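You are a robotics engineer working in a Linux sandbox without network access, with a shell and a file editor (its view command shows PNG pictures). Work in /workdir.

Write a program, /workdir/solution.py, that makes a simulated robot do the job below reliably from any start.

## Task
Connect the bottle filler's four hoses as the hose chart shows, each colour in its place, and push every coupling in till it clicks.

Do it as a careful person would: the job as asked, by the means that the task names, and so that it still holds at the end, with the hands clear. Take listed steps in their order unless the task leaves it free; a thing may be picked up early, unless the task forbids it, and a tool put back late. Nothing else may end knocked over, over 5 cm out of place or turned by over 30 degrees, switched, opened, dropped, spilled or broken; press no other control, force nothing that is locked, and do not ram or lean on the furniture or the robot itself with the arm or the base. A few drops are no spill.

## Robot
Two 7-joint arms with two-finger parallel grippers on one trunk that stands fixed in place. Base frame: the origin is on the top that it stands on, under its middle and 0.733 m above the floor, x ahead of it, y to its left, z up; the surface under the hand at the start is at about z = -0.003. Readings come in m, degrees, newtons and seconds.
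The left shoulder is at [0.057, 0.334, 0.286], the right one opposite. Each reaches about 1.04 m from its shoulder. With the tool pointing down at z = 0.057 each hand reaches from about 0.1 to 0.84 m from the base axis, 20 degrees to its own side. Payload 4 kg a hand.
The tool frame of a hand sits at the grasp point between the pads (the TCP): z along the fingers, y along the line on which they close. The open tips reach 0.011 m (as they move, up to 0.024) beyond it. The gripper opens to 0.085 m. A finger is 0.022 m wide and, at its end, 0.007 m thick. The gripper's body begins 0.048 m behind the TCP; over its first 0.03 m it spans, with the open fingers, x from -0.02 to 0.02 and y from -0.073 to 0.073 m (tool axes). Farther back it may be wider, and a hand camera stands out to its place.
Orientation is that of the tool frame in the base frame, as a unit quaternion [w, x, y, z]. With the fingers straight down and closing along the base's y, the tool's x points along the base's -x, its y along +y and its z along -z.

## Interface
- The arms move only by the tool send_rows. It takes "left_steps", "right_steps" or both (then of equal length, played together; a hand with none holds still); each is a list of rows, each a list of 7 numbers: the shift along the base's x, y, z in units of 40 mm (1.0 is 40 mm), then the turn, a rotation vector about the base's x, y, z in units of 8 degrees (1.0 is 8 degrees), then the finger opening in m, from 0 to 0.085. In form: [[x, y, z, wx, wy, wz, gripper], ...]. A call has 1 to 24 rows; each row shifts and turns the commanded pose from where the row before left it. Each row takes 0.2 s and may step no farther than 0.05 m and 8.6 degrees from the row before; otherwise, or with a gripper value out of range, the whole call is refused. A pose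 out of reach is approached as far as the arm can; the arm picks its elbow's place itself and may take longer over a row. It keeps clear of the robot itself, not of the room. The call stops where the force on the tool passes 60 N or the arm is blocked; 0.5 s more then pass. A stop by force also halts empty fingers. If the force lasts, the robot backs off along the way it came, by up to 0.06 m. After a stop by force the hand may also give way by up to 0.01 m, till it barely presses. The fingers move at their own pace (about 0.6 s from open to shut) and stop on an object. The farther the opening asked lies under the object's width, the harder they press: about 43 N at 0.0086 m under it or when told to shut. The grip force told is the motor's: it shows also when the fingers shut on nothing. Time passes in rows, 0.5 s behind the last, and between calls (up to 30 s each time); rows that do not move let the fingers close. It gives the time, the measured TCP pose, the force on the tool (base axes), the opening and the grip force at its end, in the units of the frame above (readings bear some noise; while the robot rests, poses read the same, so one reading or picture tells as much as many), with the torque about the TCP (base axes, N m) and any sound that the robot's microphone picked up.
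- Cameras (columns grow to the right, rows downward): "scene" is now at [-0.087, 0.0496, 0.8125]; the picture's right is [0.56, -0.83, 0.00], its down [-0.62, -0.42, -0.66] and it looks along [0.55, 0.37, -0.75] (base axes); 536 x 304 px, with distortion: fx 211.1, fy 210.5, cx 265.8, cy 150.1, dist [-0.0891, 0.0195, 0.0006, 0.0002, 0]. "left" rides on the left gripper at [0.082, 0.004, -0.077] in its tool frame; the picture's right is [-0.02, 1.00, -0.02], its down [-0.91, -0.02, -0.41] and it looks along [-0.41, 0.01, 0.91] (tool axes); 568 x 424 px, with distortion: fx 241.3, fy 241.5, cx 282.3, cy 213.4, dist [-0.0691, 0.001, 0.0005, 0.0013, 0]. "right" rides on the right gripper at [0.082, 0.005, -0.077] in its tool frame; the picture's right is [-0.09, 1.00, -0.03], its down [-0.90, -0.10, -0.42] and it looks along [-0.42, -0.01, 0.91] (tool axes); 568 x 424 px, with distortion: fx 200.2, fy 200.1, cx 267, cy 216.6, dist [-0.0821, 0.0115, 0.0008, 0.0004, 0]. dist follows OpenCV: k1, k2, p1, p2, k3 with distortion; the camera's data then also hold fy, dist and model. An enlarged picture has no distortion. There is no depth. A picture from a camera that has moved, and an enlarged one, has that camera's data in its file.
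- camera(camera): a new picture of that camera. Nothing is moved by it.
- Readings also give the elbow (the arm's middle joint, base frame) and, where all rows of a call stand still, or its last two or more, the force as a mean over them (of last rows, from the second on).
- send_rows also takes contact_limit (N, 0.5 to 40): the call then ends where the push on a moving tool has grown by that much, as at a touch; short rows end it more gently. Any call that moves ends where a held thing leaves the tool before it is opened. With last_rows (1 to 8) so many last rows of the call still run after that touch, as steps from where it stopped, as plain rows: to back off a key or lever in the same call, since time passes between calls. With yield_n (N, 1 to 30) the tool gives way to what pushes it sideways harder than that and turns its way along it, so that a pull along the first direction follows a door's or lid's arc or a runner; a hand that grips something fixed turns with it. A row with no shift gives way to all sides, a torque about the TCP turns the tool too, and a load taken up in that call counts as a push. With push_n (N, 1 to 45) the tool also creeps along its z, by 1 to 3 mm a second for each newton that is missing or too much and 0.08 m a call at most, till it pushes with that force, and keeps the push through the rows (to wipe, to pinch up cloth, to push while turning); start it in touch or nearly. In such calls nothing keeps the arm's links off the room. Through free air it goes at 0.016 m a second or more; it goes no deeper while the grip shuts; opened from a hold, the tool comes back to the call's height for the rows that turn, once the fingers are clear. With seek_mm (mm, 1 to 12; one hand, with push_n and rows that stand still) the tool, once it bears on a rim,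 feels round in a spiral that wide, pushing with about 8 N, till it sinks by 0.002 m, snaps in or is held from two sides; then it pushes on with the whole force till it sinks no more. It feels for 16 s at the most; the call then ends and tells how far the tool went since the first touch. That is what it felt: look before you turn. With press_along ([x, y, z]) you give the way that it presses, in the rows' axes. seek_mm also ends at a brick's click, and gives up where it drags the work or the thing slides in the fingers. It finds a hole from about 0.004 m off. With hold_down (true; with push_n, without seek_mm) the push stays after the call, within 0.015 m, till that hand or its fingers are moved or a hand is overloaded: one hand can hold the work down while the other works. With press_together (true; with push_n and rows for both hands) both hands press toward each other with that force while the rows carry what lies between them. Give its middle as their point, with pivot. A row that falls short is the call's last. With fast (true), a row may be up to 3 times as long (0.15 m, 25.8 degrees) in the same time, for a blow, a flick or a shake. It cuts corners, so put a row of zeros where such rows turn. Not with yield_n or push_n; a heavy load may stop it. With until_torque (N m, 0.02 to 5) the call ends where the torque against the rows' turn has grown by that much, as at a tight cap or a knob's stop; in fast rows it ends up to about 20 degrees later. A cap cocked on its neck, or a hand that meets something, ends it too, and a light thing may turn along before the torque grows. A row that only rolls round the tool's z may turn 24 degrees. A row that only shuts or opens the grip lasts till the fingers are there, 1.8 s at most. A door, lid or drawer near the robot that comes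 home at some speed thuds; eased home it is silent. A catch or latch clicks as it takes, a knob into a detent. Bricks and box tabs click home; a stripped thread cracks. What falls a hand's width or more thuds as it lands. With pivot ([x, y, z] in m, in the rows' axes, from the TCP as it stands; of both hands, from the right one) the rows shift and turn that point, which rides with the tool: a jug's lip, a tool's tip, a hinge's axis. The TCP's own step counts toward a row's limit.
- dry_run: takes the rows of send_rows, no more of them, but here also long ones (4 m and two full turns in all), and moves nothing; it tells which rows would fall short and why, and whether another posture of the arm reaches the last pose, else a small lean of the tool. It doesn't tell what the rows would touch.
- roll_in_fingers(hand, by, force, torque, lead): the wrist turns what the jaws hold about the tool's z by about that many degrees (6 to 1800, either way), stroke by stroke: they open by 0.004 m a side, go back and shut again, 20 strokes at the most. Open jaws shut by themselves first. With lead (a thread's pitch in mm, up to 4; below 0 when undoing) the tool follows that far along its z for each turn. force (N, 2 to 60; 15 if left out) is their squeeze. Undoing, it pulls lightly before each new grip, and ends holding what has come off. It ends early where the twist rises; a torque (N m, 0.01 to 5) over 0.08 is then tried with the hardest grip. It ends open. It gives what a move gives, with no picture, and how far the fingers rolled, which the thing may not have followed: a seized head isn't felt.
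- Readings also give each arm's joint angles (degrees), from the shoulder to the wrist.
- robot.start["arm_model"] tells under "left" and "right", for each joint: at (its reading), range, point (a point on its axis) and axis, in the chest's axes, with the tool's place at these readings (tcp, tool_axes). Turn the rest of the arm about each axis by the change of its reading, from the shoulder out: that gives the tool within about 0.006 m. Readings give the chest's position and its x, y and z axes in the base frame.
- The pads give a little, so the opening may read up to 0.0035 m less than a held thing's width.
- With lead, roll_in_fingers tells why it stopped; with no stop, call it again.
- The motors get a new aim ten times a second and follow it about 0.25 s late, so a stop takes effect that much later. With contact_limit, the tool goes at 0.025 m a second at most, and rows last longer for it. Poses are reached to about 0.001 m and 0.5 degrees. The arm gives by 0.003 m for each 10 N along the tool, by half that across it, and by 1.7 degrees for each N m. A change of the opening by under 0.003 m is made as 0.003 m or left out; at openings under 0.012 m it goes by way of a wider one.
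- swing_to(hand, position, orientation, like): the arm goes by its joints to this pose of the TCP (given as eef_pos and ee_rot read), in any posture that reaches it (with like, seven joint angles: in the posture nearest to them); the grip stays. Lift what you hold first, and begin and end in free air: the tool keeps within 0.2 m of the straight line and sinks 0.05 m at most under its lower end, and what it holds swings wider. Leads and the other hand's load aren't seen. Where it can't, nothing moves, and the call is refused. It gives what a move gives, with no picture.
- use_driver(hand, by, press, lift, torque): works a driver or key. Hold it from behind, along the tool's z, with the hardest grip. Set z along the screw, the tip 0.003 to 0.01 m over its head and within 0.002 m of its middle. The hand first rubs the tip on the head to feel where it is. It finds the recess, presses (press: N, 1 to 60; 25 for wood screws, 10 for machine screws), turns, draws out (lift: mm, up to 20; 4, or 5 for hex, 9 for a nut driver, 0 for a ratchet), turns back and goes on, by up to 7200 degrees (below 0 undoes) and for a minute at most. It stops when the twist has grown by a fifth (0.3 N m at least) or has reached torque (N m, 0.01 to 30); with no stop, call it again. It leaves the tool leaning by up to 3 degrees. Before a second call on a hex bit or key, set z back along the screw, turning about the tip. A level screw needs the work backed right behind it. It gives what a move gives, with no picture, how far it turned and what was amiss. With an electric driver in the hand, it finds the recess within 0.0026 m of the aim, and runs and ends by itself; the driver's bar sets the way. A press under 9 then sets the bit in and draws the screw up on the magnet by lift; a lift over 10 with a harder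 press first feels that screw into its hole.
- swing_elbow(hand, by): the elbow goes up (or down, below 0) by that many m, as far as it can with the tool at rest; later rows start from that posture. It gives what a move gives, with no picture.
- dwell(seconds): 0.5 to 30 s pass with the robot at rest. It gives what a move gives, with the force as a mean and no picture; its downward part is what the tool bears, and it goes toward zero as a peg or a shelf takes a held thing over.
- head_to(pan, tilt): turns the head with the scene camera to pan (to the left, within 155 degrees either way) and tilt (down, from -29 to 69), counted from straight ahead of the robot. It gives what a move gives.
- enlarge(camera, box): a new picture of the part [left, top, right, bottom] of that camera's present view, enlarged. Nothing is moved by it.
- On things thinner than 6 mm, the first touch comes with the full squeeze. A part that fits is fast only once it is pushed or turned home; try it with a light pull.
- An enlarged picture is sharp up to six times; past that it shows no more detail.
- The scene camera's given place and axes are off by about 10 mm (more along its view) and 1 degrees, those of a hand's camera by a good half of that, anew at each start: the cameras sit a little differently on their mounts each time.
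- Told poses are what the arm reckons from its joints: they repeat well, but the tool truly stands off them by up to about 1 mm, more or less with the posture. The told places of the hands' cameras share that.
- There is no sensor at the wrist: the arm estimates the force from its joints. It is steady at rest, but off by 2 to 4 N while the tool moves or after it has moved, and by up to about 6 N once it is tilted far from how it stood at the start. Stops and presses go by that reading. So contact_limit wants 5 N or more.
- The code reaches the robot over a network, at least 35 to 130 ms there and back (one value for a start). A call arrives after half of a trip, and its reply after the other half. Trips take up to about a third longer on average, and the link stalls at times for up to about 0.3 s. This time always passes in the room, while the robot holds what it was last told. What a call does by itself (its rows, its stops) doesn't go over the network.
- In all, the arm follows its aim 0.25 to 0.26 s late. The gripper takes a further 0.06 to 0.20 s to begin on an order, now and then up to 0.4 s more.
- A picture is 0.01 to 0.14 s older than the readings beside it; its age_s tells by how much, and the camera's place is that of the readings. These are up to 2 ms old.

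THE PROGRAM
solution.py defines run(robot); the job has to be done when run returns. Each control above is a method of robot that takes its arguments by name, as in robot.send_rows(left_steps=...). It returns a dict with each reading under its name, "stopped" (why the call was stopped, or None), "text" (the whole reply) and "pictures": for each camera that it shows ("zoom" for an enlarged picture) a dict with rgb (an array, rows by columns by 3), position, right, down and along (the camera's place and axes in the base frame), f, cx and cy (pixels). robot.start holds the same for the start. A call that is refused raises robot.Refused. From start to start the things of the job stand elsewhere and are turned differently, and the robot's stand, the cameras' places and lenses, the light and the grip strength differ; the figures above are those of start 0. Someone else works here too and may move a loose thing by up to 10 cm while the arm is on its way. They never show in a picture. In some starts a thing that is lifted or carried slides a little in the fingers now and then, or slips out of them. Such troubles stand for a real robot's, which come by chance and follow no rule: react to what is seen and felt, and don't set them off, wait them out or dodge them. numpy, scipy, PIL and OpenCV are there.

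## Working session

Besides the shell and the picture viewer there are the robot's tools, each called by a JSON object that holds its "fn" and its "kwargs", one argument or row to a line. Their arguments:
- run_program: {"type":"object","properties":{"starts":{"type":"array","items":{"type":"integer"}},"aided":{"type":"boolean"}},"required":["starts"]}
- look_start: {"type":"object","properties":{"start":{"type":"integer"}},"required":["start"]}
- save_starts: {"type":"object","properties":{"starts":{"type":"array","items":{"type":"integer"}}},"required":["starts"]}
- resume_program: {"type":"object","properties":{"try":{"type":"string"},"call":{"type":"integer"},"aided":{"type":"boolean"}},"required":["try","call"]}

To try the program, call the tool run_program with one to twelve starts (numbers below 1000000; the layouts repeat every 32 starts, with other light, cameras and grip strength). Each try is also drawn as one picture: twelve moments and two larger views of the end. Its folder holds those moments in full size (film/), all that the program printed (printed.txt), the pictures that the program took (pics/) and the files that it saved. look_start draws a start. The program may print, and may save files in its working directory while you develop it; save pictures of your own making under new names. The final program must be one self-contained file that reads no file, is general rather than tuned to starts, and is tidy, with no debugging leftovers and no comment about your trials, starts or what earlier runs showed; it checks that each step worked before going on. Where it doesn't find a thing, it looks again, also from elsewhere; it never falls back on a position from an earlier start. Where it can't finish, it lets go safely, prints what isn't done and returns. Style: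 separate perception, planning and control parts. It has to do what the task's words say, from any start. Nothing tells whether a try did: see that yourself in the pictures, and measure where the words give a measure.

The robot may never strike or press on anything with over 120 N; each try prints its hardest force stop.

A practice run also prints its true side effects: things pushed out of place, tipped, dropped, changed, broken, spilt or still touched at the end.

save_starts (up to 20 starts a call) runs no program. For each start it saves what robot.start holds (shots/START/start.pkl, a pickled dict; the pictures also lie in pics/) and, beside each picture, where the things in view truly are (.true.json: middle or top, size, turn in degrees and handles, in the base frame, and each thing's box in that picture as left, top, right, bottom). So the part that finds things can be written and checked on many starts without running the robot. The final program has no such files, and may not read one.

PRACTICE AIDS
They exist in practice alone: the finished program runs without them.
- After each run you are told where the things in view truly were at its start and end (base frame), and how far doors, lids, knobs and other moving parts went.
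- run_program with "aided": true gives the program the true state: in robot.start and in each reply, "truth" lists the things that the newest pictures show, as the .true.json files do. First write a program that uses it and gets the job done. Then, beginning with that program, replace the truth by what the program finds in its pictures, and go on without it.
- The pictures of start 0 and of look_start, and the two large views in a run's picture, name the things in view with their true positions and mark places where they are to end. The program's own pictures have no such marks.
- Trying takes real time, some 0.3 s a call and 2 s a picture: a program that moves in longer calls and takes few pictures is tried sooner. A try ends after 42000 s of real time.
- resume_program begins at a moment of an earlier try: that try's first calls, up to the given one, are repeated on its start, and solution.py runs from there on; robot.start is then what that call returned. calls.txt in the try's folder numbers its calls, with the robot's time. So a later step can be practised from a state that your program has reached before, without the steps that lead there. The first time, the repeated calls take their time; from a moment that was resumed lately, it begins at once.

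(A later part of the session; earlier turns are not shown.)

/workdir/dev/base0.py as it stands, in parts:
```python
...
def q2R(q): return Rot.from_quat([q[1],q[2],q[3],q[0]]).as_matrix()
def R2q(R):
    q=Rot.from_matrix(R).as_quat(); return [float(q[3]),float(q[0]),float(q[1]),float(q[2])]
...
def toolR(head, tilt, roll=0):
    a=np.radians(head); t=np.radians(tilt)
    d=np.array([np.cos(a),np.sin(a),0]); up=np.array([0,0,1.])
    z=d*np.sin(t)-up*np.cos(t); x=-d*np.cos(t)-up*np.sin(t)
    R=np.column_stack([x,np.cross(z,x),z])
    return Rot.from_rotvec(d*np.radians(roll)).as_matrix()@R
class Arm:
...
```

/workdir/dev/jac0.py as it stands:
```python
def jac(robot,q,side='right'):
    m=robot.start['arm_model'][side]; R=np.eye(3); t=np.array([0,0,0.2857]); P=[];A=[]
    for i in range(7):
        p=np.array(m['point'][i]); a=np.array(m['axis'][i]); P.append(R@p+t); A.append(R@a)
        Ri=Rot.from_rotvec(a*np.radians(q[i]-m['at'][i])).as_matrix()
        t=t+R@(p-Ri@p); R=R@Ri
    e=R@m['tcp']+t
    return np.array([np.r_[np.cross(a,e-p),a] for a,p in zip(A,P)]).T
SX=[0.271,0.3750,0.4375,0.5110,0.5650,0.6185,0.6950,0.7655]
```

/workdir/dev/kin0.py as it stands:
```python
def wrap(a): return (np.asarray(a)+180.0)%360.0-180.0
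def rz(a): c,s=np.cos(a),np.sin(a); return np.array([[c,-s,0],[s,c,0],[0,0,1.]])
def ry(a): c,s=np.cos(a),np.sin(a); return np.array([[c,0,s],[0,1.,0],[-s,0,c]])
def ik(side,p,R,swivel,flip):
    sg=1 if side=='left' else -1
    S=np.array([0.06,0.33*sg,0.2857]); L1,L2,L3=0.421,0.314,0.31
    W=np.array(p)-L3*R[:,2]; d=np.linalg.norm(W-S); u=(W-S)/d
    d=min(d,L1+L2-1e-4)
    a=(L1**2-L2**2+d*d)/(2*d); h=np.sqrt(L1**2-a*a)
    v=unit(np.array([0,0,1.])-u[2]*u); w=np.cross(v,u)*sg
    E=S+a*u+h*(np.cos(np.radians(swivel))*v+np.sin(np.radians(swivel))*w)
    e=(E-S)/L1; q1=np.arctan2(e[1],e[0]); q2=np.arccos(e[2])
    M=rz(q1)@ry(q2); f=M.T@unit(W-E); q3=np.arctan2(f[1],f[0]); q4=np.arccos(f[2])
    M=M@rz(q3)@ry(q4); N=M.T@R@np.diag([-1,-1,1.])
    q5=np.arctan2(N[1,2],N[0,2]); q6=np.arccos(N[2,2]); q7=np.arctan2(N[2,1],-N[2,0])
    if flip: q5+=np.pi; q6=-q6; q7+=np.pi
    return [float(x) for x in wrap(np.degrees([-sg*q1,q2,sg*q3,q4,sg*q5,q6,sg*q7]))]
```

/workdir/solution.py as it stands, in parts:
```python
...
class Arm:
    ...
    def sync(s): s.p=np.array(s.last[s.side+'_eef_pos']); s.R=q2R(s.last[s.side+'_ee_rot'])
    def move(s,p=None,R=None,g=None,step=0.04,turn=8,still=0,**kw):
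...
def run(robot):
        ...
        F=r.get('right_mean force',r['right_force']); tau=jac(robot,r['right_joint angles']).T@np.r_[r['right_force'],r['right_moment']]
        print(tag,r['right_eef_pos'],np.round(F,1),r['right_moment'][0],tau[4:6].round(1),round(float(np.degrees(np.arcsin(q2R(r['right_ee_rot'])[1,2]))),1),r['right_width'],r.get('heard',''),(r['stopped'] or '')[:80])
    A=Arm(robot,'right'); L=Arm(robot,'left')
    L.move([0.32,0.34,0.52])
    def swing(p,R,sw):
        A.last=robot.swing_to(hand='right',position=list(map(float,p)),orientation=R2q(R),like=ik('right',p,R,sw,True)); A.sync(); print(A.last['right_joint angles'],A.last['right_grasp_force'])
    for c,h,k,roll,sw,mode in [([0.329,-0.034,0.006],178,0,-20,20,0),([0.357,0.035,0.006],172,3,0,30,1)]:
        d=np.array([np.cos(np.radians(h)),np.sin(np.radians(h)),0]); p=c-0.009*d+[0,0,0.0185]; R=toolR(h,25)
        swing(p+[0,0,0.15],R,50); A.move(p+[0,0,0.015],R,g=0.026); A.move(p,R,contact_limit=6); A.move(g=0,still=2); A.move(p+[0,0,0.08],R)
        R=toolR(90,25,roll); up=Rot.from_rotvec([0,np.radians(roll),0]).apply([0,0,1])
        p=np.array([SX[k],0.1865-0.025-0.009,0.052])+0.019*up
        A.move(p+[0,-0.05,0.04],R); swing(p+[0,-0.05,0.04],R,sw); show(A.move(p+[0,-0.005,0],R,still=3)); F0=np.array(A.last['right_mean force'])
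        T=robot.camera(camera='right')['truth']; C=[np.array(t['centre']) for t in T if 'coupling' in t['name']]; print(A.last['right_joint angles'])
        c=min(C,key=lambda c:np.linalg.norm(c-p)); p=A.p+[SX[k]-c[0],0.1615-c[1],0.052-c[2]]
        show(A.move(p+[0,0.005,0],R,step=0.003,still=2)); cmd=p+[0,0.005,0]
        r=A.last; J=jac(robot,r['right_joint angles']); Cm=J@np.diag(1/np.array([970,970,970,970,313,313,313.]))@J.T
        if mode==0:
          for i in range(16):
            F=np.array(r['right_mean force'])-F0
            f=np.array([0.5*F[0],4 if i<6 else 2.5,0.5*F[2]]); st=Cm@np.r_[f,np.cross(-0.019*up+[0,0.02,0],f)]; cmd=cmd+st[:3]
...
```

```bash
cd /workdir; python3 - <<'E'
s=open('solution.py').read()
s=s.replace("A.move(p+[0,-0.05,0.04],R); swing(p+[0,-0.05,0.04],R,sw);","A.move(p+[0,-0.015,0.0],R); print(A.last['right_joint angles']); A.last=robot.swing_elbow(hand='right',by=0.15); A.sync(); print(A.last['stopped']);")
s=s.replace("A.move(p+[0,0,0.08],R)","A.move(p+[0,0,0.04],R)")
open('solution.py','w').write(s)
E
```

```text
(no output)
```

{"fn": "run_program", "kwargs": {
  "starts": [0,32],
  "aided": true
}}

```text
start 0: the program ran to its end; ended at 71 s after 45 calls; force stops 0; side effects: none; picture: runs/011_start0/film.png
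truly, at the start (base frame, m): red hose middle [0.508, -0.047, 0.002]; red hose coupling middle [0.329, -0.034, 0.006], turned 90.0 degrees; red hose coupling middle [0.688, -0.066, 0.006], turned -96.0 degrees; blue hose middle [0.538, 0.018, 0.002]; blue hose coupling middle [0.357, 0.035, 0.006], turned 82.0 degrees; blue hose coupling middle [0.718, 0.025, 0.006], turned -86.0 degrees; yellow hose middle [0.698, 0.161, 0.003]; yellow hose coupling middle [0.517, 0.151, 0.005], turned -89.0 degrees; green hose middle [0.412, 0.109, 0.002]; green hose coupling middle [0.232, 0.089, 0.006], turned -84.0 degrees; green hose coupling middle [0.593, 0.119, 0.006], turned 92.0 degrees; hose chart middle [0.514, 0.464, 0.261], turned 0.0 degrees
truly, at the end (base frame, m): red hose middle [0.347, 0.024, 0.02]; red hose coupling middle [0.271, 0.176, 0.051], turned 7.0 degrees; red hose coupling middle [0.486, -0.079, 0.006], turned -113.0 degrees; blue hose middle [0.597, 0.04, 0.021]; blue hose coupling middle [0.512, 0.178, 0.052], turned -106.0 degrees; blue hose coupling middle [0.754, -0.03, 0.005], turned -102.0 degrees; yellow hose middle [0.698, 0.161, 0.003]; yellow hose coupling middle [0.517, 0.151, 0.005], turned -89.0 degrees; yellow hose coupling middle [0.878, 0.185, 0.005], turned 98.0 degrees; green hose middle [0.412, 0.109, 0.002]; green hose coupling middle [0.232, 0.089, 0.006], turned -84.0 degrees; green hose coupling middle [0.593, 0.119, 0.006], turned 92.0 degrees; small empty bottle middle [0.659, 0.33, 0.051], turned 172.0 degrees; hose chart middle [0.514, 0.464, 0.261], turned 0.0 degrees; small empty bottle middle [0.803, 0.307, 0.051], turned -163.0 degrees; stove wick middle [0.915, 0.036, 0.032], turned 174.0 degrees
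[1.3, 53.7, -67.3, 87.5, -153.8, -80.4, 108.5] 0.0
[85.5, 36.4, 18.5, 124.4, -176.5, 9.3, 17.7]
None
 [0.2637, 0.1473, 0.0696] [ 1.1 -0.3  1. ] 0.15 [0.  0.1] 25.2 0.0168  
[85.4, 36.8, 17.9, 123.0, -176.4, 8.6, 17.2]
 [0.2644, 0.1558, 0.0692] [-0.6 -4.4  1.4] 0.28 [ 0.1 -0.7] 24.9 0.0168  
0.1598 [0.2641, 0.1565, 0.0691] [ 0.7 -5.6 -0.2] 0.01 [ 0.1 -1.6] 24.9 0.0168  
0.1624 [0.2643, 0.1573, 0.0694] [ 0.9 -7.6 -1. ] -0.08 [ 0.1 -2.3] 24.9 0.0168  
0.1648 [0.2644, 0.1599, 0.0694] [ 1.3 -4.5 -5.7] -0.2 [ 0.1 -2.3] 25.1 0.0168  
0.1663 [0.2643, 0.16, 0.0692] [ 2.  -6.1 -5.9] -0.27 [ 0.1 -2.8] 25.1 0.0168  
0.1677 [0.2642, 0.1607, 0.0693] [ 2.8 -7.9 -5.2] -0.24 [ 0.  -3.3] 25.0 0.0168  
0.1691 [0.2642, 0.1612, 0.0693] [ 2.  -9.6 -5. ] -0.23 [ 0.  -3.6] 25.0 0.0168  
0.1696 [0.2643, 0.161, 0.0691] [  2.5 -10.8  -4. ] -0.28 [ 0. -4.] 25.4 0.0168  
0.1703 [0.2643, 0.161, 0.0691] [  2.7 -11.   -3.8] -0.27 [ 0. -4.] 25.4 0.0168  
0.171 [0.2642, 0.1613, 0.0692] [  3.  -12.3  -3. ] -0.29 [-0.  -4.3] 25.2 0.0168  
0.1718 [0.2642, 0.1613, 0.0692] [  3.  -12.3  -2.9] -0.29 [ 0.  -4.2] 25.2 0.0168  
0.1727 [0.2642, 0.1618, 0.0694] [  2.6 -14.5  -1.5] -0.3 [ 0.  -4.7] 25.3 0.0168  
0.1739 [0.2642, 0.1618, 0.0694] [  2.8 -14.3  -3.2] -0.34 [ 0.1 -4.9] 25.3 0.0168  
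0.1747 [0.2642, 0.1623, 0.0694] [  1.3 -16.3  -2.1] -0.32 [ 0.1 -5.2] 25.1 0.0168  
0.1758 [0.2641, 0.1624, 0.0695] [  1.6 -17.9  -1.5] -0.32 [ 0.1 -5.6] 25.0 0.0168  
0.177 [0.2642, 0.1624, 0.0693] [  3.  -18.8  -3.2] -0.29 [ 0. -6.] 25.5 0.0168  
0.1778 [0.2642, 0.1658, 0.0691] [  3.7 -16.6  -3.2] -0.26 [ 0.  -5.4] 25.8 0.0168 snap 
relax [0.2647, 0.1655, 0.0684] [ 0.1 -1.5  0.6] -0.21 [ 0.  -0.6] 27.5 0.0168  
[9.6, 57.2, -64.2, 75.3, -154.0, -82.5, 103.7] 0.1
[14.2, 59.5, -44.8, 78.5, -152.3, -38.1, 34.5]
None
 [0.5114, 0.1474, 0.0705] [-1.2 -0.5  0.2] 0.13 [-0.  -0.2] 25.2 0.0168  
[21.9, 55.0, -29.9, 78.1, -172.6, -35.0, 47.8]
 [0.5115, 0.1574, 0.0706] [ 0.6 -1.3 -0.6] 0.29 [ 0.1 -0. ] 24.8 0.0168  
12 [0.5118, 0.1637, 0.0705] [-0.9 -6.2  0.6] 0.12 [ 0.7 -2.2] 24.4 0.0168  
16 [0.5118, 0.1652, 0.0709] [ -3.  -13.8   2.8] -0.04 [ 1.1 -3.8] 24.1 0.0168  
20 [0.5119, 0.1694, 0.0708] [ -4.2 -17.1   4. ] -0.08 [ 1.  -3.8] 24.0 0.0168 snap

start 32: the program ran to its end; ended at 83 s after 50 calls; force stops 0; side effects: none; picture: runs/011_start32/film.png
truly, at the start (base frame, m): red hose middle [0.508, -0.047, 0.002]; red hose coupling middle [0.329, -0.034, 0.006], turned 90.0 degrees; red hose coupling middle [0.688, -0.066, 0.006], turned -96.0 degrees; blue hose middle [0.538, 0.018, 0.002]; blue hose coupling middle [0.357, 0.034, 0.006], turned 82.0 degrees; blue hose coupling middle [0.718, 0.025, 0.006], turned -86.0 degrees; yellow hose middle [0.698, 0.161, 0.003]; yellow hose coupling middle [0.517, 0.15, 0.005], turned -89.0 degrees; yellow hose coupling middle [0.878, 0.185, 0.005], turned 98.0 degrees; green hose middle [0.412, 0.108, 0.002]; green hose coupling middle [0.232, 0.089, 0.006], turned -84.0 degrees; green hose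 coupling middle [0.593, 0.118, 0.006], turned 92.0 degrees; hose chart middle [0.514, 0.464, 0.261], turned 0.0 degrees; small empty bottle middle [0.659, 0.33, 0.051], turned 172.0 degrees
truly, at the end (base frame, m): red hose middle [0.348, 0.02, 0.021]; red hose coupling middle [0.271, 0.171, 0.051], turned 5.0 degrees; red hose coupling middle [0.489, -0.079, 0.006], turned -111.0 degrees; blue hose middle [0.599, 0.037, 0.02]; blue hose coupling middle [0.512, 0.174, 0.051], turned 38.0 degrees; blue hose coupling middle [0.757, -0.028, 0.005], turned -100.0 degrees; yellow hose middle [0.698, 0.161, 0.003]; yellow hose coupling middle [0.517, 0.15, 0.005], turned -89.0 degrees; yellow hose coupling middle [0.878, 0.185, 0.005], turned 98.0 degrees; green hose middle [0.412, 0.108, 0.002]; green hose coupling middle [0.232, 0.089, 0.006], turned -84.0 degrees; green hose coupling middle [0.593, 0.118, 0.006], turned 92.0 degrees; small empty bottle middle [0.659, 0.33, 0.051], turned 172.0 degrees; hose chart middle [0.514, 0.464, 0.261], turned 0.0 degrees; small empty bottle middle [0.803, 0.307, 0.051], turned -163.0 degrees; stove wick middle [0.915, 0.036, 0.032], turned 174.0 degrees
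[0.2654, 0.1572, 0.0702] [-1.3 -5.8 -2.1] 0.29 [ 0.2 -1.7] 24.6 0.0168  
0.1613 [0.2651, 0.1579, 0.0701] [ 0.5 -7.7 -6. ] 0.33 [ 0.1 -2.6] 24.4 0.0168  
0.1633 [0.2651, 0.1584, 0.0698] [ 2.  -9.2 -5.9] 0.41 [ 0.2 -3. ] 24.8 0.0168  
0.1652 [0.2652, 0.1608, 0.07] [  2.  -10.2  -6.4] 0.31 [ 0.2 -3.2] 24.7 0.0168  
0.1671 [0.2652, 0.1613, 0.0705] [ 2.3 -9.3 -7.1] 0.14 [ 0.2 -3.3] 24.8 0.0168  
0.1687 [0.2653, 0.1617, 0.0702] [  1.1 -11.2  -5.7] 0.11 [ 0.3 -3.7] 25.1 0.0168  
0.1708 [0.2654, 0.1622, 0.0699] [  1.5 -14.2  -5.5] 0.13 [ 0.3 -4.5] 24.9 0.0168  
0.1717 [0.2654, 0.1624, 0.0701] [  2.  -15.1  -7. ] 0.12 [ 0.3 -4.9] 24.7 0.0168  
0.1724 [0.2654, 0.1624, 0.0701] [  2.1 -15.1  -7. ] 0.11 [ 0.3 -4.9] 24.6 0.0168  
0.173 [0.2656, 0.1629, 0.0701] [  1.4 -14.5  -8.7] 0.09 [ 0.4 -5. ] 25.1 0.0168  
0.1734 [0.2655, 0.1629, 0.0701] [  2.9 -16.4  -7.8] 0.13 [ 0.3 -5.4] 25.1 0.0168  
0.1738 [0.2655, 0.1629, 0.0701] [  2.9 -16.4  -7.8] 0.12 [ 0.3 -5.4] 25.1 0.0168  
0.1742 [0.2656, 0.1629, 0.0701] [  1.6 -17.2  -7.3] 0.13 [ 0.4 -5.4] 25.1 0.0168  
0.1748 [0.2656, 0.1632, 0.0701] [  1.5 -18.3  -7.1] 0.13 [ 0.4 -5.7] 25.1 0.0168  
0.1755 [0.2656, 0.1632, 0.0702] [  1.5 -18.7  -7. ] 0.14 [ 0.4 -5.8] 25.0 0.0168  
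0.1762 [0.2652, 0.1635, 0.07] [  1.8 -19.3  -6.5] 0.09 [ 0.4 -6. ] 25.0 0.0168  
0.1769 [0.2652, 0.1635, 0.07] [  1.8 -19.7  -6.4] 0.1 [ 0.4 -6.1] 25.0 0.0168  
relax [0.2658, 0.163, 0.0689] [ 0.7 -2.5 -3.4] -0.11 [ 0.3 -1.2] 27.0 0.0168  
[9.7, 57.1, -64.0, 75.3, -154.2, -82.5, 103.9] 0.1
[14.6, 59.1, -44.3, 79.2, -151.7, -37.1, 33.6]
None
 [0.5099, 0.1478, 0.0708] [-0.2 -3.8 -0.6] 0.45 [ 0.3 -0.7] 24.6 0.0168  
[22.0, 55.2, -30.5, 77.5, -171.1, -36.0, 46.1]
 [0.5126, 0.1582, 0.0706] [ 0.9 -3.4 -1.4] 0.19 [ 0.4 -0.7] 25.2 0.0168  
12 [0.5127, 0.1598, 0.0704] [ -1.  -10.    0.3] 0.06 [ 1.  -2.8] 24.7 0.0168  
16 [0.5127, 0.1638, 0.0709] [ -1.8 -13.4   2. ] 0.3 [ 1.1 -2.9] 24.7 0.0168  
20 [0.5127, 0.1646, 0.0709] [ -3.2 -19.    3.2] 0.42 [ 1.4 -4.7] 24.4 0.0168  
24 [0.5128, 0.1647, 0.071] [ -4.9 -23.3   4.8] 0.31 [ 1.6 -5.7] 24.2 0.0168  
28 [0.5129, 0.1656, 0.0711] [ -5.3 -26.6   5.9] 0.27 [ 1.9 -6.4] 24.0 0.0168  
32 [0.5131, 0.1659, 0.0708] [ -6.9 -30.8   6.8] 0.26 [ 2.1 -7.7] 23.6 0.0168  
38 [0.5132, 0.1671, 0.0702] [ -7.8 -34.6   8.2] 0.06 [ 2.8 -8.5] 22.8 0.0168  
45 [0.5134, 0.168, 0.0702] [ -5.1 -37.4  10.7] -0.24 [ 3.9 -8.5] 21.1 0.0168  
STOP stopped in row 2 (right hand): the held thing left the tool; the commanded pose is now the measured one
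```

```bash
cd /workdir; head -22 runs/011_start0/printed.txt;  head -22 runs/011_start32/printed.txt | tail -12
```

```text
[1.3, 53.7, -67.3, 87.5, -153.8, -80.4, 108.5] 0.0
[85.5, 36.4, 18.5, 124.4, -176.5, 9.3, 17.7]
None
 [0.2637, 0.1473, 0.0696] [ 1.1 -0.3  1. ] 0.15 [0.  0.1] 25.2 0.0168  
[85.4, 36.8, 17.9, 123.0, -176.4, 8.6, 17.2]
 [0.2644, 0.1558, 0.0692] [-0.6 -4.4  1.4] 0.28 [ 0.1 -0.7] 24.9 0.0168  
0.1598 [0.2641, 0.1565, 0.0691] [ 0.7 -5.6 -0.2] 0.01 [ 0.1 -1.6] 24.9 0.0168  
0.1624 [0.2643, 0.1573, 0.0694] [ 0.9 -7.6 -1. ] -0.08 [ 0.1 -2.3] 24.9 0.0168  
0.1648 [0.2644, 0.1599, 0.0694] [ 1.3 -4.5 -5.7] -0.2 [ 0.1 -2.3] 25.1 0.0168  
0.1663 [0.2643, 0.16, 0.0692] [ 2.  -6.1 -5.9] -0.27 [ 0.1 -2.8] 25.1 0.0168  
0.1677 [0.2642, 0.1607, 0.0693] [ 2.8 -7.9 -5.2] -0.24 [ 0.  -3.3] 25.0 0.0168  
0.1691 [0.2642, 0.1612, 0.0693] [ 2.  -9.6 -5. ] -0.23 [ 0.  -3.6] 25.0 0.0168  
0.1696 [0.2643, 0.161, 0.0691] [  2.5 -10.8  -4. ] -0.28 [ 0. -4.] 25.4 0.0168  
0.1703 [0.2643, 0.161, 0.0691] [  2.7 -11.   -3.8] -0.27 [ 0. -4.] 25.4 0.0168  
0.171 [0.2642, 0.1613, 0.0692] [  3.  -12.3  -3. ] -0.29 [-0.  -4.3] 25.2 0.0168  
0.1718 [0.2642, 0.1613, 0.0692] [  3.  -12.3  -2.9] -0.29 [ 0.  -4.2] 25.2 0.0168  
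0.1727 [0.2642, 0.1618, 0.0694] [  2.6 -14.5  -1.5] -0.3 [ 0.  -4.7] 25.3 0.0168  
0.1739 [0.2642, 0.1618, 0.0694] [  2.8 -14.3  -3.2] -0.34 [ 0.1 -4.9] 25.3 0.0168  
0.1747 [0.2642, 0.1623, 0.0694] [  1.3 -16.3  -2.1] -0.32 [ 0.1 -5.2] 25.1 0.0168  
0.1758 [0.2641, 0.1624, 0.0695] [  1.6 -17.9  -1.5] -0.32 [ 0.1 -5.6] 25.0 0.0168  
0.177 [0.2642, 0.1624, 0.0693] [  3.  -18.8  -3.2] -0.29 [ 0. -6.] 25.5 0.0168  
0.1778 [0.2642, 0.1658, 0.0691] [  3.7 -16.6  -3.2] -0.26 [ 0.  -5.4] 25.8 0.0168 snap 
0.1687 [0.2653, 0.1617, 0.0702] [  1.1 -11.2  -5.7] 0.11 [ 0.3 -3.7] 25.1 0.0168  
0.1708 [0.2654, 0.1622, 0.0699] [  1.5 -14.2  -5.5] 0.13 [ 0.3 -4.5] 24.9 0.0168  
0.1717 [0.2654, 0.1624, 0.0701] [  2.  -15.1  -7. ] 0.12 [ 0.3 -4.9] 24.7 0.0168  
0.1724 [0.2654, 0.1624, 0.0701] [  2.1 -15.1  -7. ] 0.11 [ 0.3 -4.9] 24.6 0.0168  
0.173 [0.2656, 0.1629, 0.0701] [  1.4 -14.5  -8.7] 0.09 [ 0.4 -5. ] 25.1 0.0168  
0.1734 [0.2655, 0.1629, 0.0701] [  2.9 -16.4  -7.8] 0.13 [ 0.3 -5.4] 25.1 0.0168  
0.1738 [0.2655, 0.1629, 0.0701] [  2.9 -16.4  -7.8] 0.12 [ 0.3 -5.4] 25.1 0.0168  
0.1742 [0.2656, 0.1629, 0.0701] [  1.6 -17.2  -7.3] 0.13 [ 0.4 -5.4] 25.1 0.0168  
0.1748 [0.2656, 0.1632, 0.0701] [  1.5 -18.3  -7.1] 0.13 [ 0.4 -5.7] 25.1 0.0168  
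0.1755 [0.2656, 0.1632, 0.0702] [  1.5 -18.7  -7. ] 0.14 [ 0.4 -5.8] 25.0 0.0168  
0.1762 [0.2652, 0.1635, 0.07] [  1.8 -19.3  -6.5] 0.09 [ 0.4 -6. ] 25.0 0.0168  
0.1769 [0.2652, 0.1635, 0.07] [  1.8 -19.7  -6.4] 0.1 [ 0.4 -6.1] 25.0 0.0168  
```

```bash
cd /workdir; cat dev/base0.py dev/kin0.py dev/jac0.py > solution.py; cat >> solution.py <<'E'
import sys
def run(robot):
    sys.stdout=open('log.txt','w',buffering=1)
    def show(r,tag=''):
        F=r.get('right_mean force',r['right_force']); tau=jac(robot,r['right_joint angles']).T@np.r_[F,r['right_moment']]
        c=min([t['centre'] for t in r['truth'] if 'coupling' in t['name']],key=lambda c:np.linalg.norm(np.array(c)-r['right_eef_pos']))
        print(tag,r['right_eef_pos'][1],c[1],np.round(F,0),r['right_moment'],tau[4:6].round(1),round(float(np.degrees(np.arcsin(q2R(r['right_ee_rot'])[1,2]))),1),r['right_width'],r.get('heard',''),(r['stopped'] or '')[28:80])
    A=Arm(robot,'right'); L=Arm(robot,'left')
    L.move([0.32,0.34,0.52])
    def swing(p,R,sw):
        A.last=robot.swing_to(hand='right',position=list(map(float,p)),orientation=R2q(R),like=ik('right',p,R,sw,True)); A.sync()
    for c,h,k,roll,sw,mode in [([0.329,-0.034,0.006],178,0,0,20,0),([0.357,0.035,0.006],172,3,0,30,1)]:
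        d=np.array([np.cos(np.radians(h)),np.sin(np.radians(h)),0]); p=c-0.009*d+[0,0,0.0185]; R=toolR(h,20)
        swing(p+[0,0,0.15],R,50); A.move(p+[0,0,0.015],R,g=0.026); A.move(p,R,contact_limit=6); A.move(g=0,still=2); A.move(p+[0,0,0.04],R)
        R=toolR(90,20,roll); up=Rot.from_rotvec([0,np.radians(roll),0]).apply([0,0,1])
        p=np.array([SX[k],0.1865-0.025-0.009,0.052])+0.019*up
        A.move(p+[0,-0.015,0.0],R); A.move(p+[0,-0.005,0],R,still=3)
        T=robot.camera(camera='right')['truth']; C=[np.array(t['centre']) for t in T if 'coupling' in t['name']]; print('grip',A.last['right_grasp_force'])
        c=min(C,key=lambda c:np.linalg.norm(c-p)); p=A.p+[SX[k]-c[0],0.1615-c[1],0.0515-c[2]]
        A.move(p+[0,0.005,0],R,step=0.003,still=2)
        r=robot.send_rows(right_steps=[[0,0,0,0,0,0,0.0]]*5,push_n=14,press_along=[0,1,0]); show(r,'pre'); A.last=r; A.sync()
        r=A.move(g=0.024,still=2); show(r,'open')
        c=np.array(min([t['centre'] for t in r['truth'] if 'coupling' in t['name']],key=lambda c:np.linalg.norm(np.array(c)-r['right_eef_pos'])))
        R=toolR(90,48); p=c+[0,-0.017,0.001]
        A.move(p,R,still=1); r=A.move(p,R,still=2); show(r,'turned'); F0=np.array(r['right_mean force']); print(r['right_joint angles'])
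        r=robot.send_rows(right_steps=[[0,0,0,0,0,0,0.0]]*4); show(r,'shut'); robot.camera(camera='right')
        J=jac(robot,r['right_joint angles']); Cm=J@np.diag(1/np.array([970,970,970,970,313,313,313.]))@J.T; tot=np.zeros(6)
        if mode==0:
          for i in range(20):
            F=np.array(r['right_mean force'])-F0
            f=np.array([0.5*F[0],12 if i<1 else 3,0.5*F[2]]); st=Cm@np.r_[f,0,0,0]; tot+=st
            r=robot.send_rows(right_steps=[[*map(float,st[:3]/0.04),*map(float,np.degrees(st[3:])/8),0.0]]+[[0,0,0,0,0,0,0.0]]*2); show(r,i)
            if r.get('heard') or r['stopped'] or F[1]<-50: break
          if not r['stopped']: r=robot.send_rows(right_steps=[[*map(float,-tot[:3]/0.1),*map(float,-np.degrees(tot[3:])/20),0.0]]*2+[[0,0,0,0,0,0,0.0]]*2); show(r,'relax')
        else:
          for n in [16,20,24,28,32,38,45]:
            r=robot.send_rows(right_steps=[[0,0,0,0,0,0,0.0]]*5,push_n=n,press_along=[0,1,0],yield_n=3); show(r,n)
            if r.get('heard'): break
        A.last=r; A.sync()
        A.move(g=0.032,still=1); r=A.move(A.p+[0,-0.02,0.08])
E
```

```text
(no output)
```

{"fn": "run_program", "kwargs": {
  "starts": [32,64,96,128],
  "aided": true
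}}

```text
start 32: the program ran to its end; ended at 96 s after 61 calls; force stops 0; side effects: none; picture: runs/012_start32/film.png
truly, at the start (base frame, m): red hose middle [0.508, -0.047, 0.002]; red hose coupling middle [0.329, -0.034, 0.006], turned 90.0 degrees; red hose coupling middle [0.688, -0.066, 0.006], turned -96.0 degrees; blue hose middle [0.538, 0.018, 0.002]; blue hose coupling middle [0.357, 0.034, 0.006], turned 82.0 degrees; blue hose coupling middle [0.718, 0.025, 0.006], turned -86.0 degrees; yellow hose middle [0.698, 0.161, 0.003]; yellow hose coupling middle [0.517, 0.15, 0.005], turned -89.0 degrees; yellow hose coupling middle [0.878, 0.185, 0.005], turned 98.0 degrees; green hose middle [0.412, 0.108, 0.002]; green hose coupling middle [0.232, 0.089, 0.006], turned -84.0 degrees; green hose coupling middle [0.593, 0.118, 0.006], turned 92.0 degrees; hose chart middle [0.514, 0.464, 0.261], turned 0.0 degrees; small empty bottle middle [0.659, 0.33, 0.051], turned 172.0 degrees
truly, at the end (base frame, m): red hose middle [0.338, 0.018, 0.021]; red hose coupling middle [0.271, 0.175, 0.052], turned -25.0 degrees; red hose coupling middle [0.468, -0.097, 0.005], turned -118.0 degrees; blue hose middle [0.597, 0.039, 0.021]; blue hose coupling middle [0.512, 0.178, 0.052], turned -163.0 degrees; blue hose coupling middle [0.754, -0.032, 0.005], turned -103.0 degrees; yellow hose middle [0.698, 0.161, 0.003]; yellow hose coupling middle [0.517, 0.15, 0.005], turned -89.0 degrees; yellow hose coupling middle [0.878, 0.185, 0.005], turned 98.0 degrees; green hose middle [0.412, 0.108, 0.002]; green hose coupling middle [0.232, 0.089, 0.006], turned -84.0 degrees; green hose coupling middle [0.593, 0.118, 0.006], turned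 92.0 degrees; small empty bottle middle [0.659, 0.33, 0.051], turned 172.0 degrees; hose chart middle [0.514, 0.464, 0.261], turned 0.0 degrees; small empty bottle middle [0.803, 0.307, 0.051], turned -163.0 degrees; stove wick middle [0.915, 0.036, 0.032], turned 174.0 degrees

start 64: the program ran to its end; ended at 89 s after 58 calls; force stops 0; side effects: none; picture: runs/012_start64/film.png
truly, at the start (base frame, m): red hose middle [0.508, -0.047, 0.002]; red hose coupling middle [0.329, -0.034, 0.006], turned 90.0 degrees; red hose coupling middle [0.688, -0.066, 0.006], turned -96.0 degrees; blue hose middle [0.538, 0.018, 0.002]; blue hose coupling middle [0.357, 0.035, 0.006], turned 82.0 degrees; yellow hose middle [0.698, 0.161, 0.003]; yellow hose coupling middle [0.517, 0.151, 0.005], turned -89.0 degrees; green hose middle [0.412, 0.109, 0.002]; green hose coupling middle [0.232, 0.089, 0.006], turned -84.0 degrees; green hose coupling middle [0.593, 0.119, 0.006], turned 92.0 degrees; hose chart middle [0.514, 0.464, 0.261], turned 0.0 degrees; small empty bottle middle [0.659, 0.33, 0.051], turned 172.0 degrees
truly, at the end (base frame, m): red hose middle [0.332, 0.011, 0.022]; red hose coupling middle [0.271, 0.171, 0.052], turned -35.0 degrees; red hose coupling middle [0.455, -0.112, 0.005], turned -123.0 degrees; blue hose middle [0.596, 0.04, 0.021]; blue hose coupling middle [0.511, 0.179, 0.052], turned -13.0 degrees; yellow hose middle [0.698, 0.161, 0.003]; yellow hose coupling middle [0.517, 0.151, 0.005], turned -89.0 degrees; green hose middle [0.412, 0.109, 0.002]; green hose coupling middle [0.232, 0.089, 0.006], turned -84.0 degrees; green hose coupling middle [0.593, 0.119, 0.006], turned 92.0 degrees;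 small empty bottle middle [0.659, 0.33, 0.051], turned 172.0 degrees; hose chart middle [0.514, 0.464, 0.261], turned 0.0 degrees; small empty bottle middle [0.803, 0.307, 0.051], turned -163.0 degrees; stove wick middle [0.915, 0.036, 0.032], turned 174.0 degrees; narrow flame sleeve middle [0.945, 0.145, 0.04], turned 151.0 degrees

start 96: the program ran to its end; ended at 99 s after 63 calls; force stops 0; side effects: none; picture: runs/012_start96/film.png
truly, at the start (base frame, m): red hose middle [0.508, -0.047, 0.002]; red hose coupling middle [0.329, -0.034, 0.006], turned 90.0 degrees; red hose coupling middle [0.688, -0.066, 0.006], turned -96.0 degrees; blue hose middle [0.538, 0.018, 0.002]; blue hose coupling middle [0.357, 0.034, 0.006], turned 82.0 degrees; blue hose coupling middle [0.718, 0.025, 0.006], turned -86.0 degrees; yellow hose middle [0.698, 0.161, 0.003]; yellow hose coupling middle [0.517, 0.15, 0.005], turned -89.0 degrees; yellow hose coupling middle [0.878, 0.185, 0.005], turned 98.0 degrees; green hose middle [0.412, 0.108, 0.002]; green hose coupling middle [0.232, 0.089, 0.006], turned -84.0 degrees; green hose coupling middle [0.593, 0.118, 0.006], turned 92.0 degrees; hose chart middle [0.514, 0.464, 0.261], turned 0.0 degrees; small empty bottle middle [0.659, 0.33, 0.051], turned 172.0 degrees
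truly, at the end (base frame, m): red hose middle [0.338, 0.015, 0.022]; red hose coupling middle [0.271, 0.172, 0.052], turned -32.0 degrees; red hose coupling middle [0.466, -0.102, 0.005], turned -119.0 degrees; blue hose middle [0.631, 0.027, 0.005]; blue hose coupling middle [0.518, 0.168, 0.01], turned -132.0 degrees; blue hose coupling middle [0.744, -0.114, 0.005], turned 37.0 degrees; yellow hose middle [0.698, 0.159, 0.003]; yellow hose coupling middle [0.518, 0.137, 0.005], turned -83.0 degrees; green hose middle [0.412, 0.109, 0.003]; green hose coupling middle [0.232, 0.092, 0.005], turned -82.0 degrees; green hose coupling middle [0.593, 0.123, 0.005], turned 92.0 degrees; small empty bottle middle [0.659, 0.33, 0.051], turned 172.0 degrees; hose chart middle [0.514, 0.464, 0.261], turned 0.0 degrees; small empty bottle middle [0.803, 0.307, 0.051], turned -163.0 degrees; narrow flame sleeve middle [0.945, 0.144, 0.04], turned 151.0 degrees

start 128: the program ran to its end; ended at 99 s after 60 calls; force stops 0; side effects: none; picture: runs/012_start128/film.png
truly, at the start (base frame, m): red hose middle [0.508, -0.047, 0.002]; red hose coupling middle [0.329, -0.034, 0.006], turned 90.0 degrees; red hose coupling middle [0.688, -0.066, 0.006], turned -96.0 degrees; blue hose middle [0.538, 0.018, 0.002]; blue hose coupling middle [0.357, 0.035, 0.006], turned 82.0 degrees; blue hose coupling middle [0.718, 0.025, 0.006], turned -86.0 degrees; yellow hose middle [0.698, 0.161, 0.003]; yellow hose coupling middle [0.517, 0.151, 0.005], turned -89.0 degrees; yellow hose coupling middle [0.878, 0.185, 0.005], turned 98.0 degrees; green hose middle [0.412, 0.109, 0.002]; green hose coupling middle [0.232, 0.089, 0.006], turned -84.0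 degrees; green hose coupling middle [0.593, 0.119, 0.006], turned 92.0 degrees; hose chart middle [0.514, 0.464, 0.261], turned 0.0 degrees; small empty bottle middle [0.659, 0.33, 0.051], turned 172.0 degrees
truly, at the end (base frame, m): red hose middle [0.349, 0.004, 0.004]; red hose coupling middle [0.233, 0.141, 0.006], turned 11.0 degrees; red hose coupling middle [0.462, -0.136, -0.004], turned -85.0 degrees; blue hose middle [0.599, 0.041, 0.021]; blue hose coupling middle [0.512, 0.179, 0.052], turned -159.0 degrees; yellow hose middle [0.698, 0.161, 0.003]; yellow hose coupling middle [0.517, 0.151, 0.005], turned -89.0 degrees; yellow hose coupling middle [0.878, 0.185, 0.005], turned 98.0 degrees; green hose middle [0.412, 0.107, 0.003]; green hose coupling middle [0.232, 0.086, 0.006], turned 105.0 degrees; green hose coupling middle [0.593, 0.116, 0.006], turned -85.0 degrees; small empty bottle middle [0.659, 0.33, 0.051], turned 172.0 degrees; hose chart middle [0.514, 0.464, 0.261], turned 0.0 degrees; small empty bottle middle [0.803, 0.307, 0.051], turned -163.0 degrees; stove wick middle [0.915, 0.036, 0.032], turned 174.0 degrees; stove wick middle [0.91, -0.007, 0.032], turned 174.0 degrees
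```

```bash
cd /workdir; cat runs/012_start32/log.txt; for s in 64 96 128; do echo == $s; grep -B1 -E "snap|relax|grip|^45|open" runs/012_start$s/log.txt | grep -v "^--"; done
```

```text
grip 43.5
pre 0.1608 0.17 [ -1. -10.  -0.] [0.37, 0.15, 0.07] [-0.1 -2.7] 19.5 0.0168  
open 0.1608 0.17 [-0. -3. -2.] [0.43, 0.14, 0.04] [-0.1 -0.5] 19.5 0.024  
turned 0.1532 0.17 [ 0. -2. -0.] [0.05, 0.33, 0.31] [ 0.2 -0.5] 48.3 0.024  
[41.0, 48.1, -12.1, 128.9, -143.9, 39.9, 6.8]
shut 0.1531 0.17 [ 0. -3. -0.] [0.12, 0.31, 0.28] [ 0.2 -0.5] 48.3 0.0163  
0 0.1532 0.17 [ 1. -9. -6.] [0.08, 0.3, 0.24] [-0.2 -3.2] 48.1 0.0163  
1 0.1532 0.17 [  1. -11.  -6.] [0.07, 0.31, 0.26] [-0.2 -3.5] 48.1 0.0163  
2 0.1532 0.17 [  1. -11.  -6.] [0.09, 0.33, 0.27] [-0.2 -3.4] 48.1 0.0163  
3 0.1532 0.17 [  1. -11.  -6.] [0.08, 0.31, 0.26] [-0.2 -3.5] 48.1 0.0163  
4 0.1534 0.17 [  2. -11.  -3.] [-0.05, 0.28, 0.24] [-0.4 -3. ] 48.2 0.0163  
5 0.1534 0.17 [  0. -11.  -4.] [-0.07, 0.21, 0.19] [-0.2 -3.3] 48.1 0.0163  
6 0.1536 0.17 [  0. -13.  -3.] [-0.12, 0.17, 0.15] [-0.2 -3.6] 48.2 0.0163  
7 0.1536 0.17 [  0. -13.  -4.] [-0.14, 0.18, 0.15] [-0.2 -3.8] 48.1 0.0163  
8 0.154 0.17 [  0. -15.  -4.] [-0.14, 0.18, 0.15] [-0.3 -4. ] 48.1 0.0163  
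9 0.1545 0.171 [  1. -15.  -4.] [-0.15, 0.16, 0.17] [-0.4 -4.2] 48.4 0.0163  
10 0.1545 0.171 [  1. -16.  -5.] [-0.17, 0.15, 0.15] [-0.5 -4.4] 48.3 0.0163  
11 0.1545 0.171 [  1. -16.  -5.] [-0.17, 0.15, 0.15] [-0.5 -4.5] 48.3 0.0163  
12 0.1544 0.171 [  0. -18.  -4.] [-0.13, 0.16, 0.19] [-0.2 -4.7] 48.2 0.0163  
13 0.1544 0.171 [  0. -18.  -4.] [-0.14, 0.16, 0.21] [-0.2 -4.7] 48.2 0.0163  
14 0.1548 0.172 [ -0. -20.  -4.] [0.01, 0.0, 0.12] [-0.2 -5. ] 48.7 0.0163  
15 0.1549 0.172 [ -0. -20.  -6.] [-0.03, -0.08, -0.02] [-0.4 -5.6] 48.5 0.0163  
16 0.1549 0.172 [ -0. -21.  -5.] [0.02, -0.08, -0.03] [-0.4 -5.3] 48.7 0.0163  
17 0.1552 0.172 [  0. -22.  -4.] [0.06, -0.09, -0.04] [-0.5 -5.4] 48.7 0.0163  
18 0.1553 0.172 [  0. -22.  -4.] [0.07, -0.09, -0.05] [-0.5 -5.4] 48.7 0.0163  
19 0.1576 0.174 [  1. -20.  -4.] [-0.22, -0.11, -0.03] [-0.7 -5.2] 48.7 0.0163  
relax 0.158 0.175 [ 2.  1. -4.] [-0.19, 0.09, 0.04] [-0.3 -0.8] 48.2 0.0163 snap 
grip 43.6
pre 0.1622 0.17 [ -2. -10.   3.] [0.12, 0.02, 0.14] [ 0.5 -2.7] 19.8 0.0168  
open 0.1623 0.171 [-0. -3.  1.] [0.27, -0.09, 0.01] [ 0.2 -0.3] 19.8 0.024  
turned 0.154 0.171 [-0. -2. -2.] [0.31, 0.32, 0.25] [-0.1 -0.6] 48.2 0.024  
[-0.7, 72.5, -57.0, 90.3, -147.9, -13.7, 44.2]
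shut 0.154 0.171 [-0. -2. -2.] [0.33, 0.34, 0.28] [-0.1 -0.8] 48.2 0.0163  
16 0.155 0.172 [ -3. -13.   1.] [0.39, 0.25, 0.35] [ 0.2 -2.4] 47.9 0.0163  
20 0.1552 0.173 [ -3. -19.   1.] [0.36, 0.27, 0.36] [ 0.4 -3.4] 47.7 0.0163  
24 0.1559 0.173 [ -3. -23.   1.] [0.38, 0.22, 0.43] [ 0.6 -4. ] 47.5 0.0163  
28 0.1559 0.173 [ -3. -27.   1.] [0.34, 0.21, 0.42] [ 0.8 -4.6] 47.4 0.0163  
32 0.1596 0.177 [ -3. -29.   1.] [0.21, 0.06, 0.33] [ 1.  -4.9] 47.7 0.0163 snap 
== 64
grip 53.7
pre 0.1617 0.17 [-0. -9.  3.] [-0.03, 0.02, -0.03] [-0.  -2.5] 19.1 0.0168  
open 0.1617 0.17 [ 1. -1. -1.] [0.05, 0.01, -0.08] [ 0.  -0.4] 19.1 0.024  
19 0.1545 0.171 [  1. -25.  -2.] [-0.08, -0.04, -0.17] [-0.6 -5.8] 48.2 0.0165  
relax 0.1545 0.171 [ 1. -4. -3.] [0.02, -0.11, -0.05] [-0.3 -1.6] 48.0 0.0165  
grip 53.9
pre 0.1663 0.173 [ 1. -8.  2.] [0.01, 0.08, -0.05] [ 0.9 -1.6] 19.3 0.0168  
open 0.1663 0.173 [ 1. -0. -0.] [-0.03, 0.11, -0.07] [0.2 0. ] 19.3 0.024  
16 0.1576 0.175 [  0. -14.   3.] [0.2, 0.09, 0.0] [ 0.3 -1.6] 47.4 0.0165  
20 0.1618 0.179 [  1. -16.   1.] [0.16, 0.07, 0.0] [ 0.5 -2.2] 47.4 0.0165 snap 
== 96
grip 51.3
pre 0.1614 0.169 [ -1. -10.   3.] [0.28, -0.03, -0.1] [-0.2 -2.4] 19.7 0.0168  
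open 0.1613 0.169 [-0. -2. -0.] [0.32, -0.05, -0.15] [-0.1 -0.4] 19.7 0.0242  
19 0.1547 0.172 [ -2. -23.  -2.] [-0.18, -0.22, -0.3] [-0.3 -5.3] 48.1 0.0164  
relax 0.1547 0.172 [-2. -3. -2.] [-0.28, -0.17, -0.21] [ 0.1 -1.4] 48.2 0.0164  
grip 52.0
pre 0.1571 0.166 [ -5. -12.   4.] [-0.06, -0.17, -0.09] [ 0.4 -3.4] 19.7 0.0168  
open 0.1566 0.17 [-1. -0.  0.] [-0.02, -0.15, -0.23] [-0.2 -0.1] 19.7 0.0242  
38 0.1645 0.168 [ -5. -37.   3.] [-0.26, -0.3, -0.13] [ 1.3 -6.3] 45.6 0.0  
45 0.1645 0.168 [ -3. -42.   5.] [-0.64, -0.15, -0.17] [ 1.7 -7.3] 43.9 0.0  
== 128
grip 53.8
pre 0.1545 0.163 [  1. -13.   6.] [0.04, 0.1, 0.1] [ 0.2 -3.2] 19.1 0.0167  
open 0.1549 0.155 [ 2. -2.  2.] [0.19, 0.08, 0.01] [ 0.2 -0.2] 19.3 0.0239  
19 0.1543 0.143 [ -4. -11.  34.] [0.01, -0.07, 0.07] [1.7 6.1] 52.1 0.0  
relax 0.1541 0.143 [ 2. -4. 10.] [-0.22, -0.16, -0.08] [-0.5  1.8] 52.5 0.0  
grip 53.5
pre 0.1638 0.173 [ 0. -9.  7.] [-0.13, 0.29, 0.19] [ 0.7 -2. ] 19.3 0.0167  
open 0.1638 0.173 [ 3. -1.  3.] [-0.05, 0.2, 0.04] [0.5 0.3] 19.3 0.0239  
24 0.1584 0.176 [ -1. -22.   3.] [0.08, 0.0, 0.18] [ 0.7 -3.2] 47.9 0.0164  
28 0.1618 0.179 [ -0. -26.   4.] [0.15, 0.12, 0.21] [ 0.7 -3.5] 48.0 0.0164 snap 
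```

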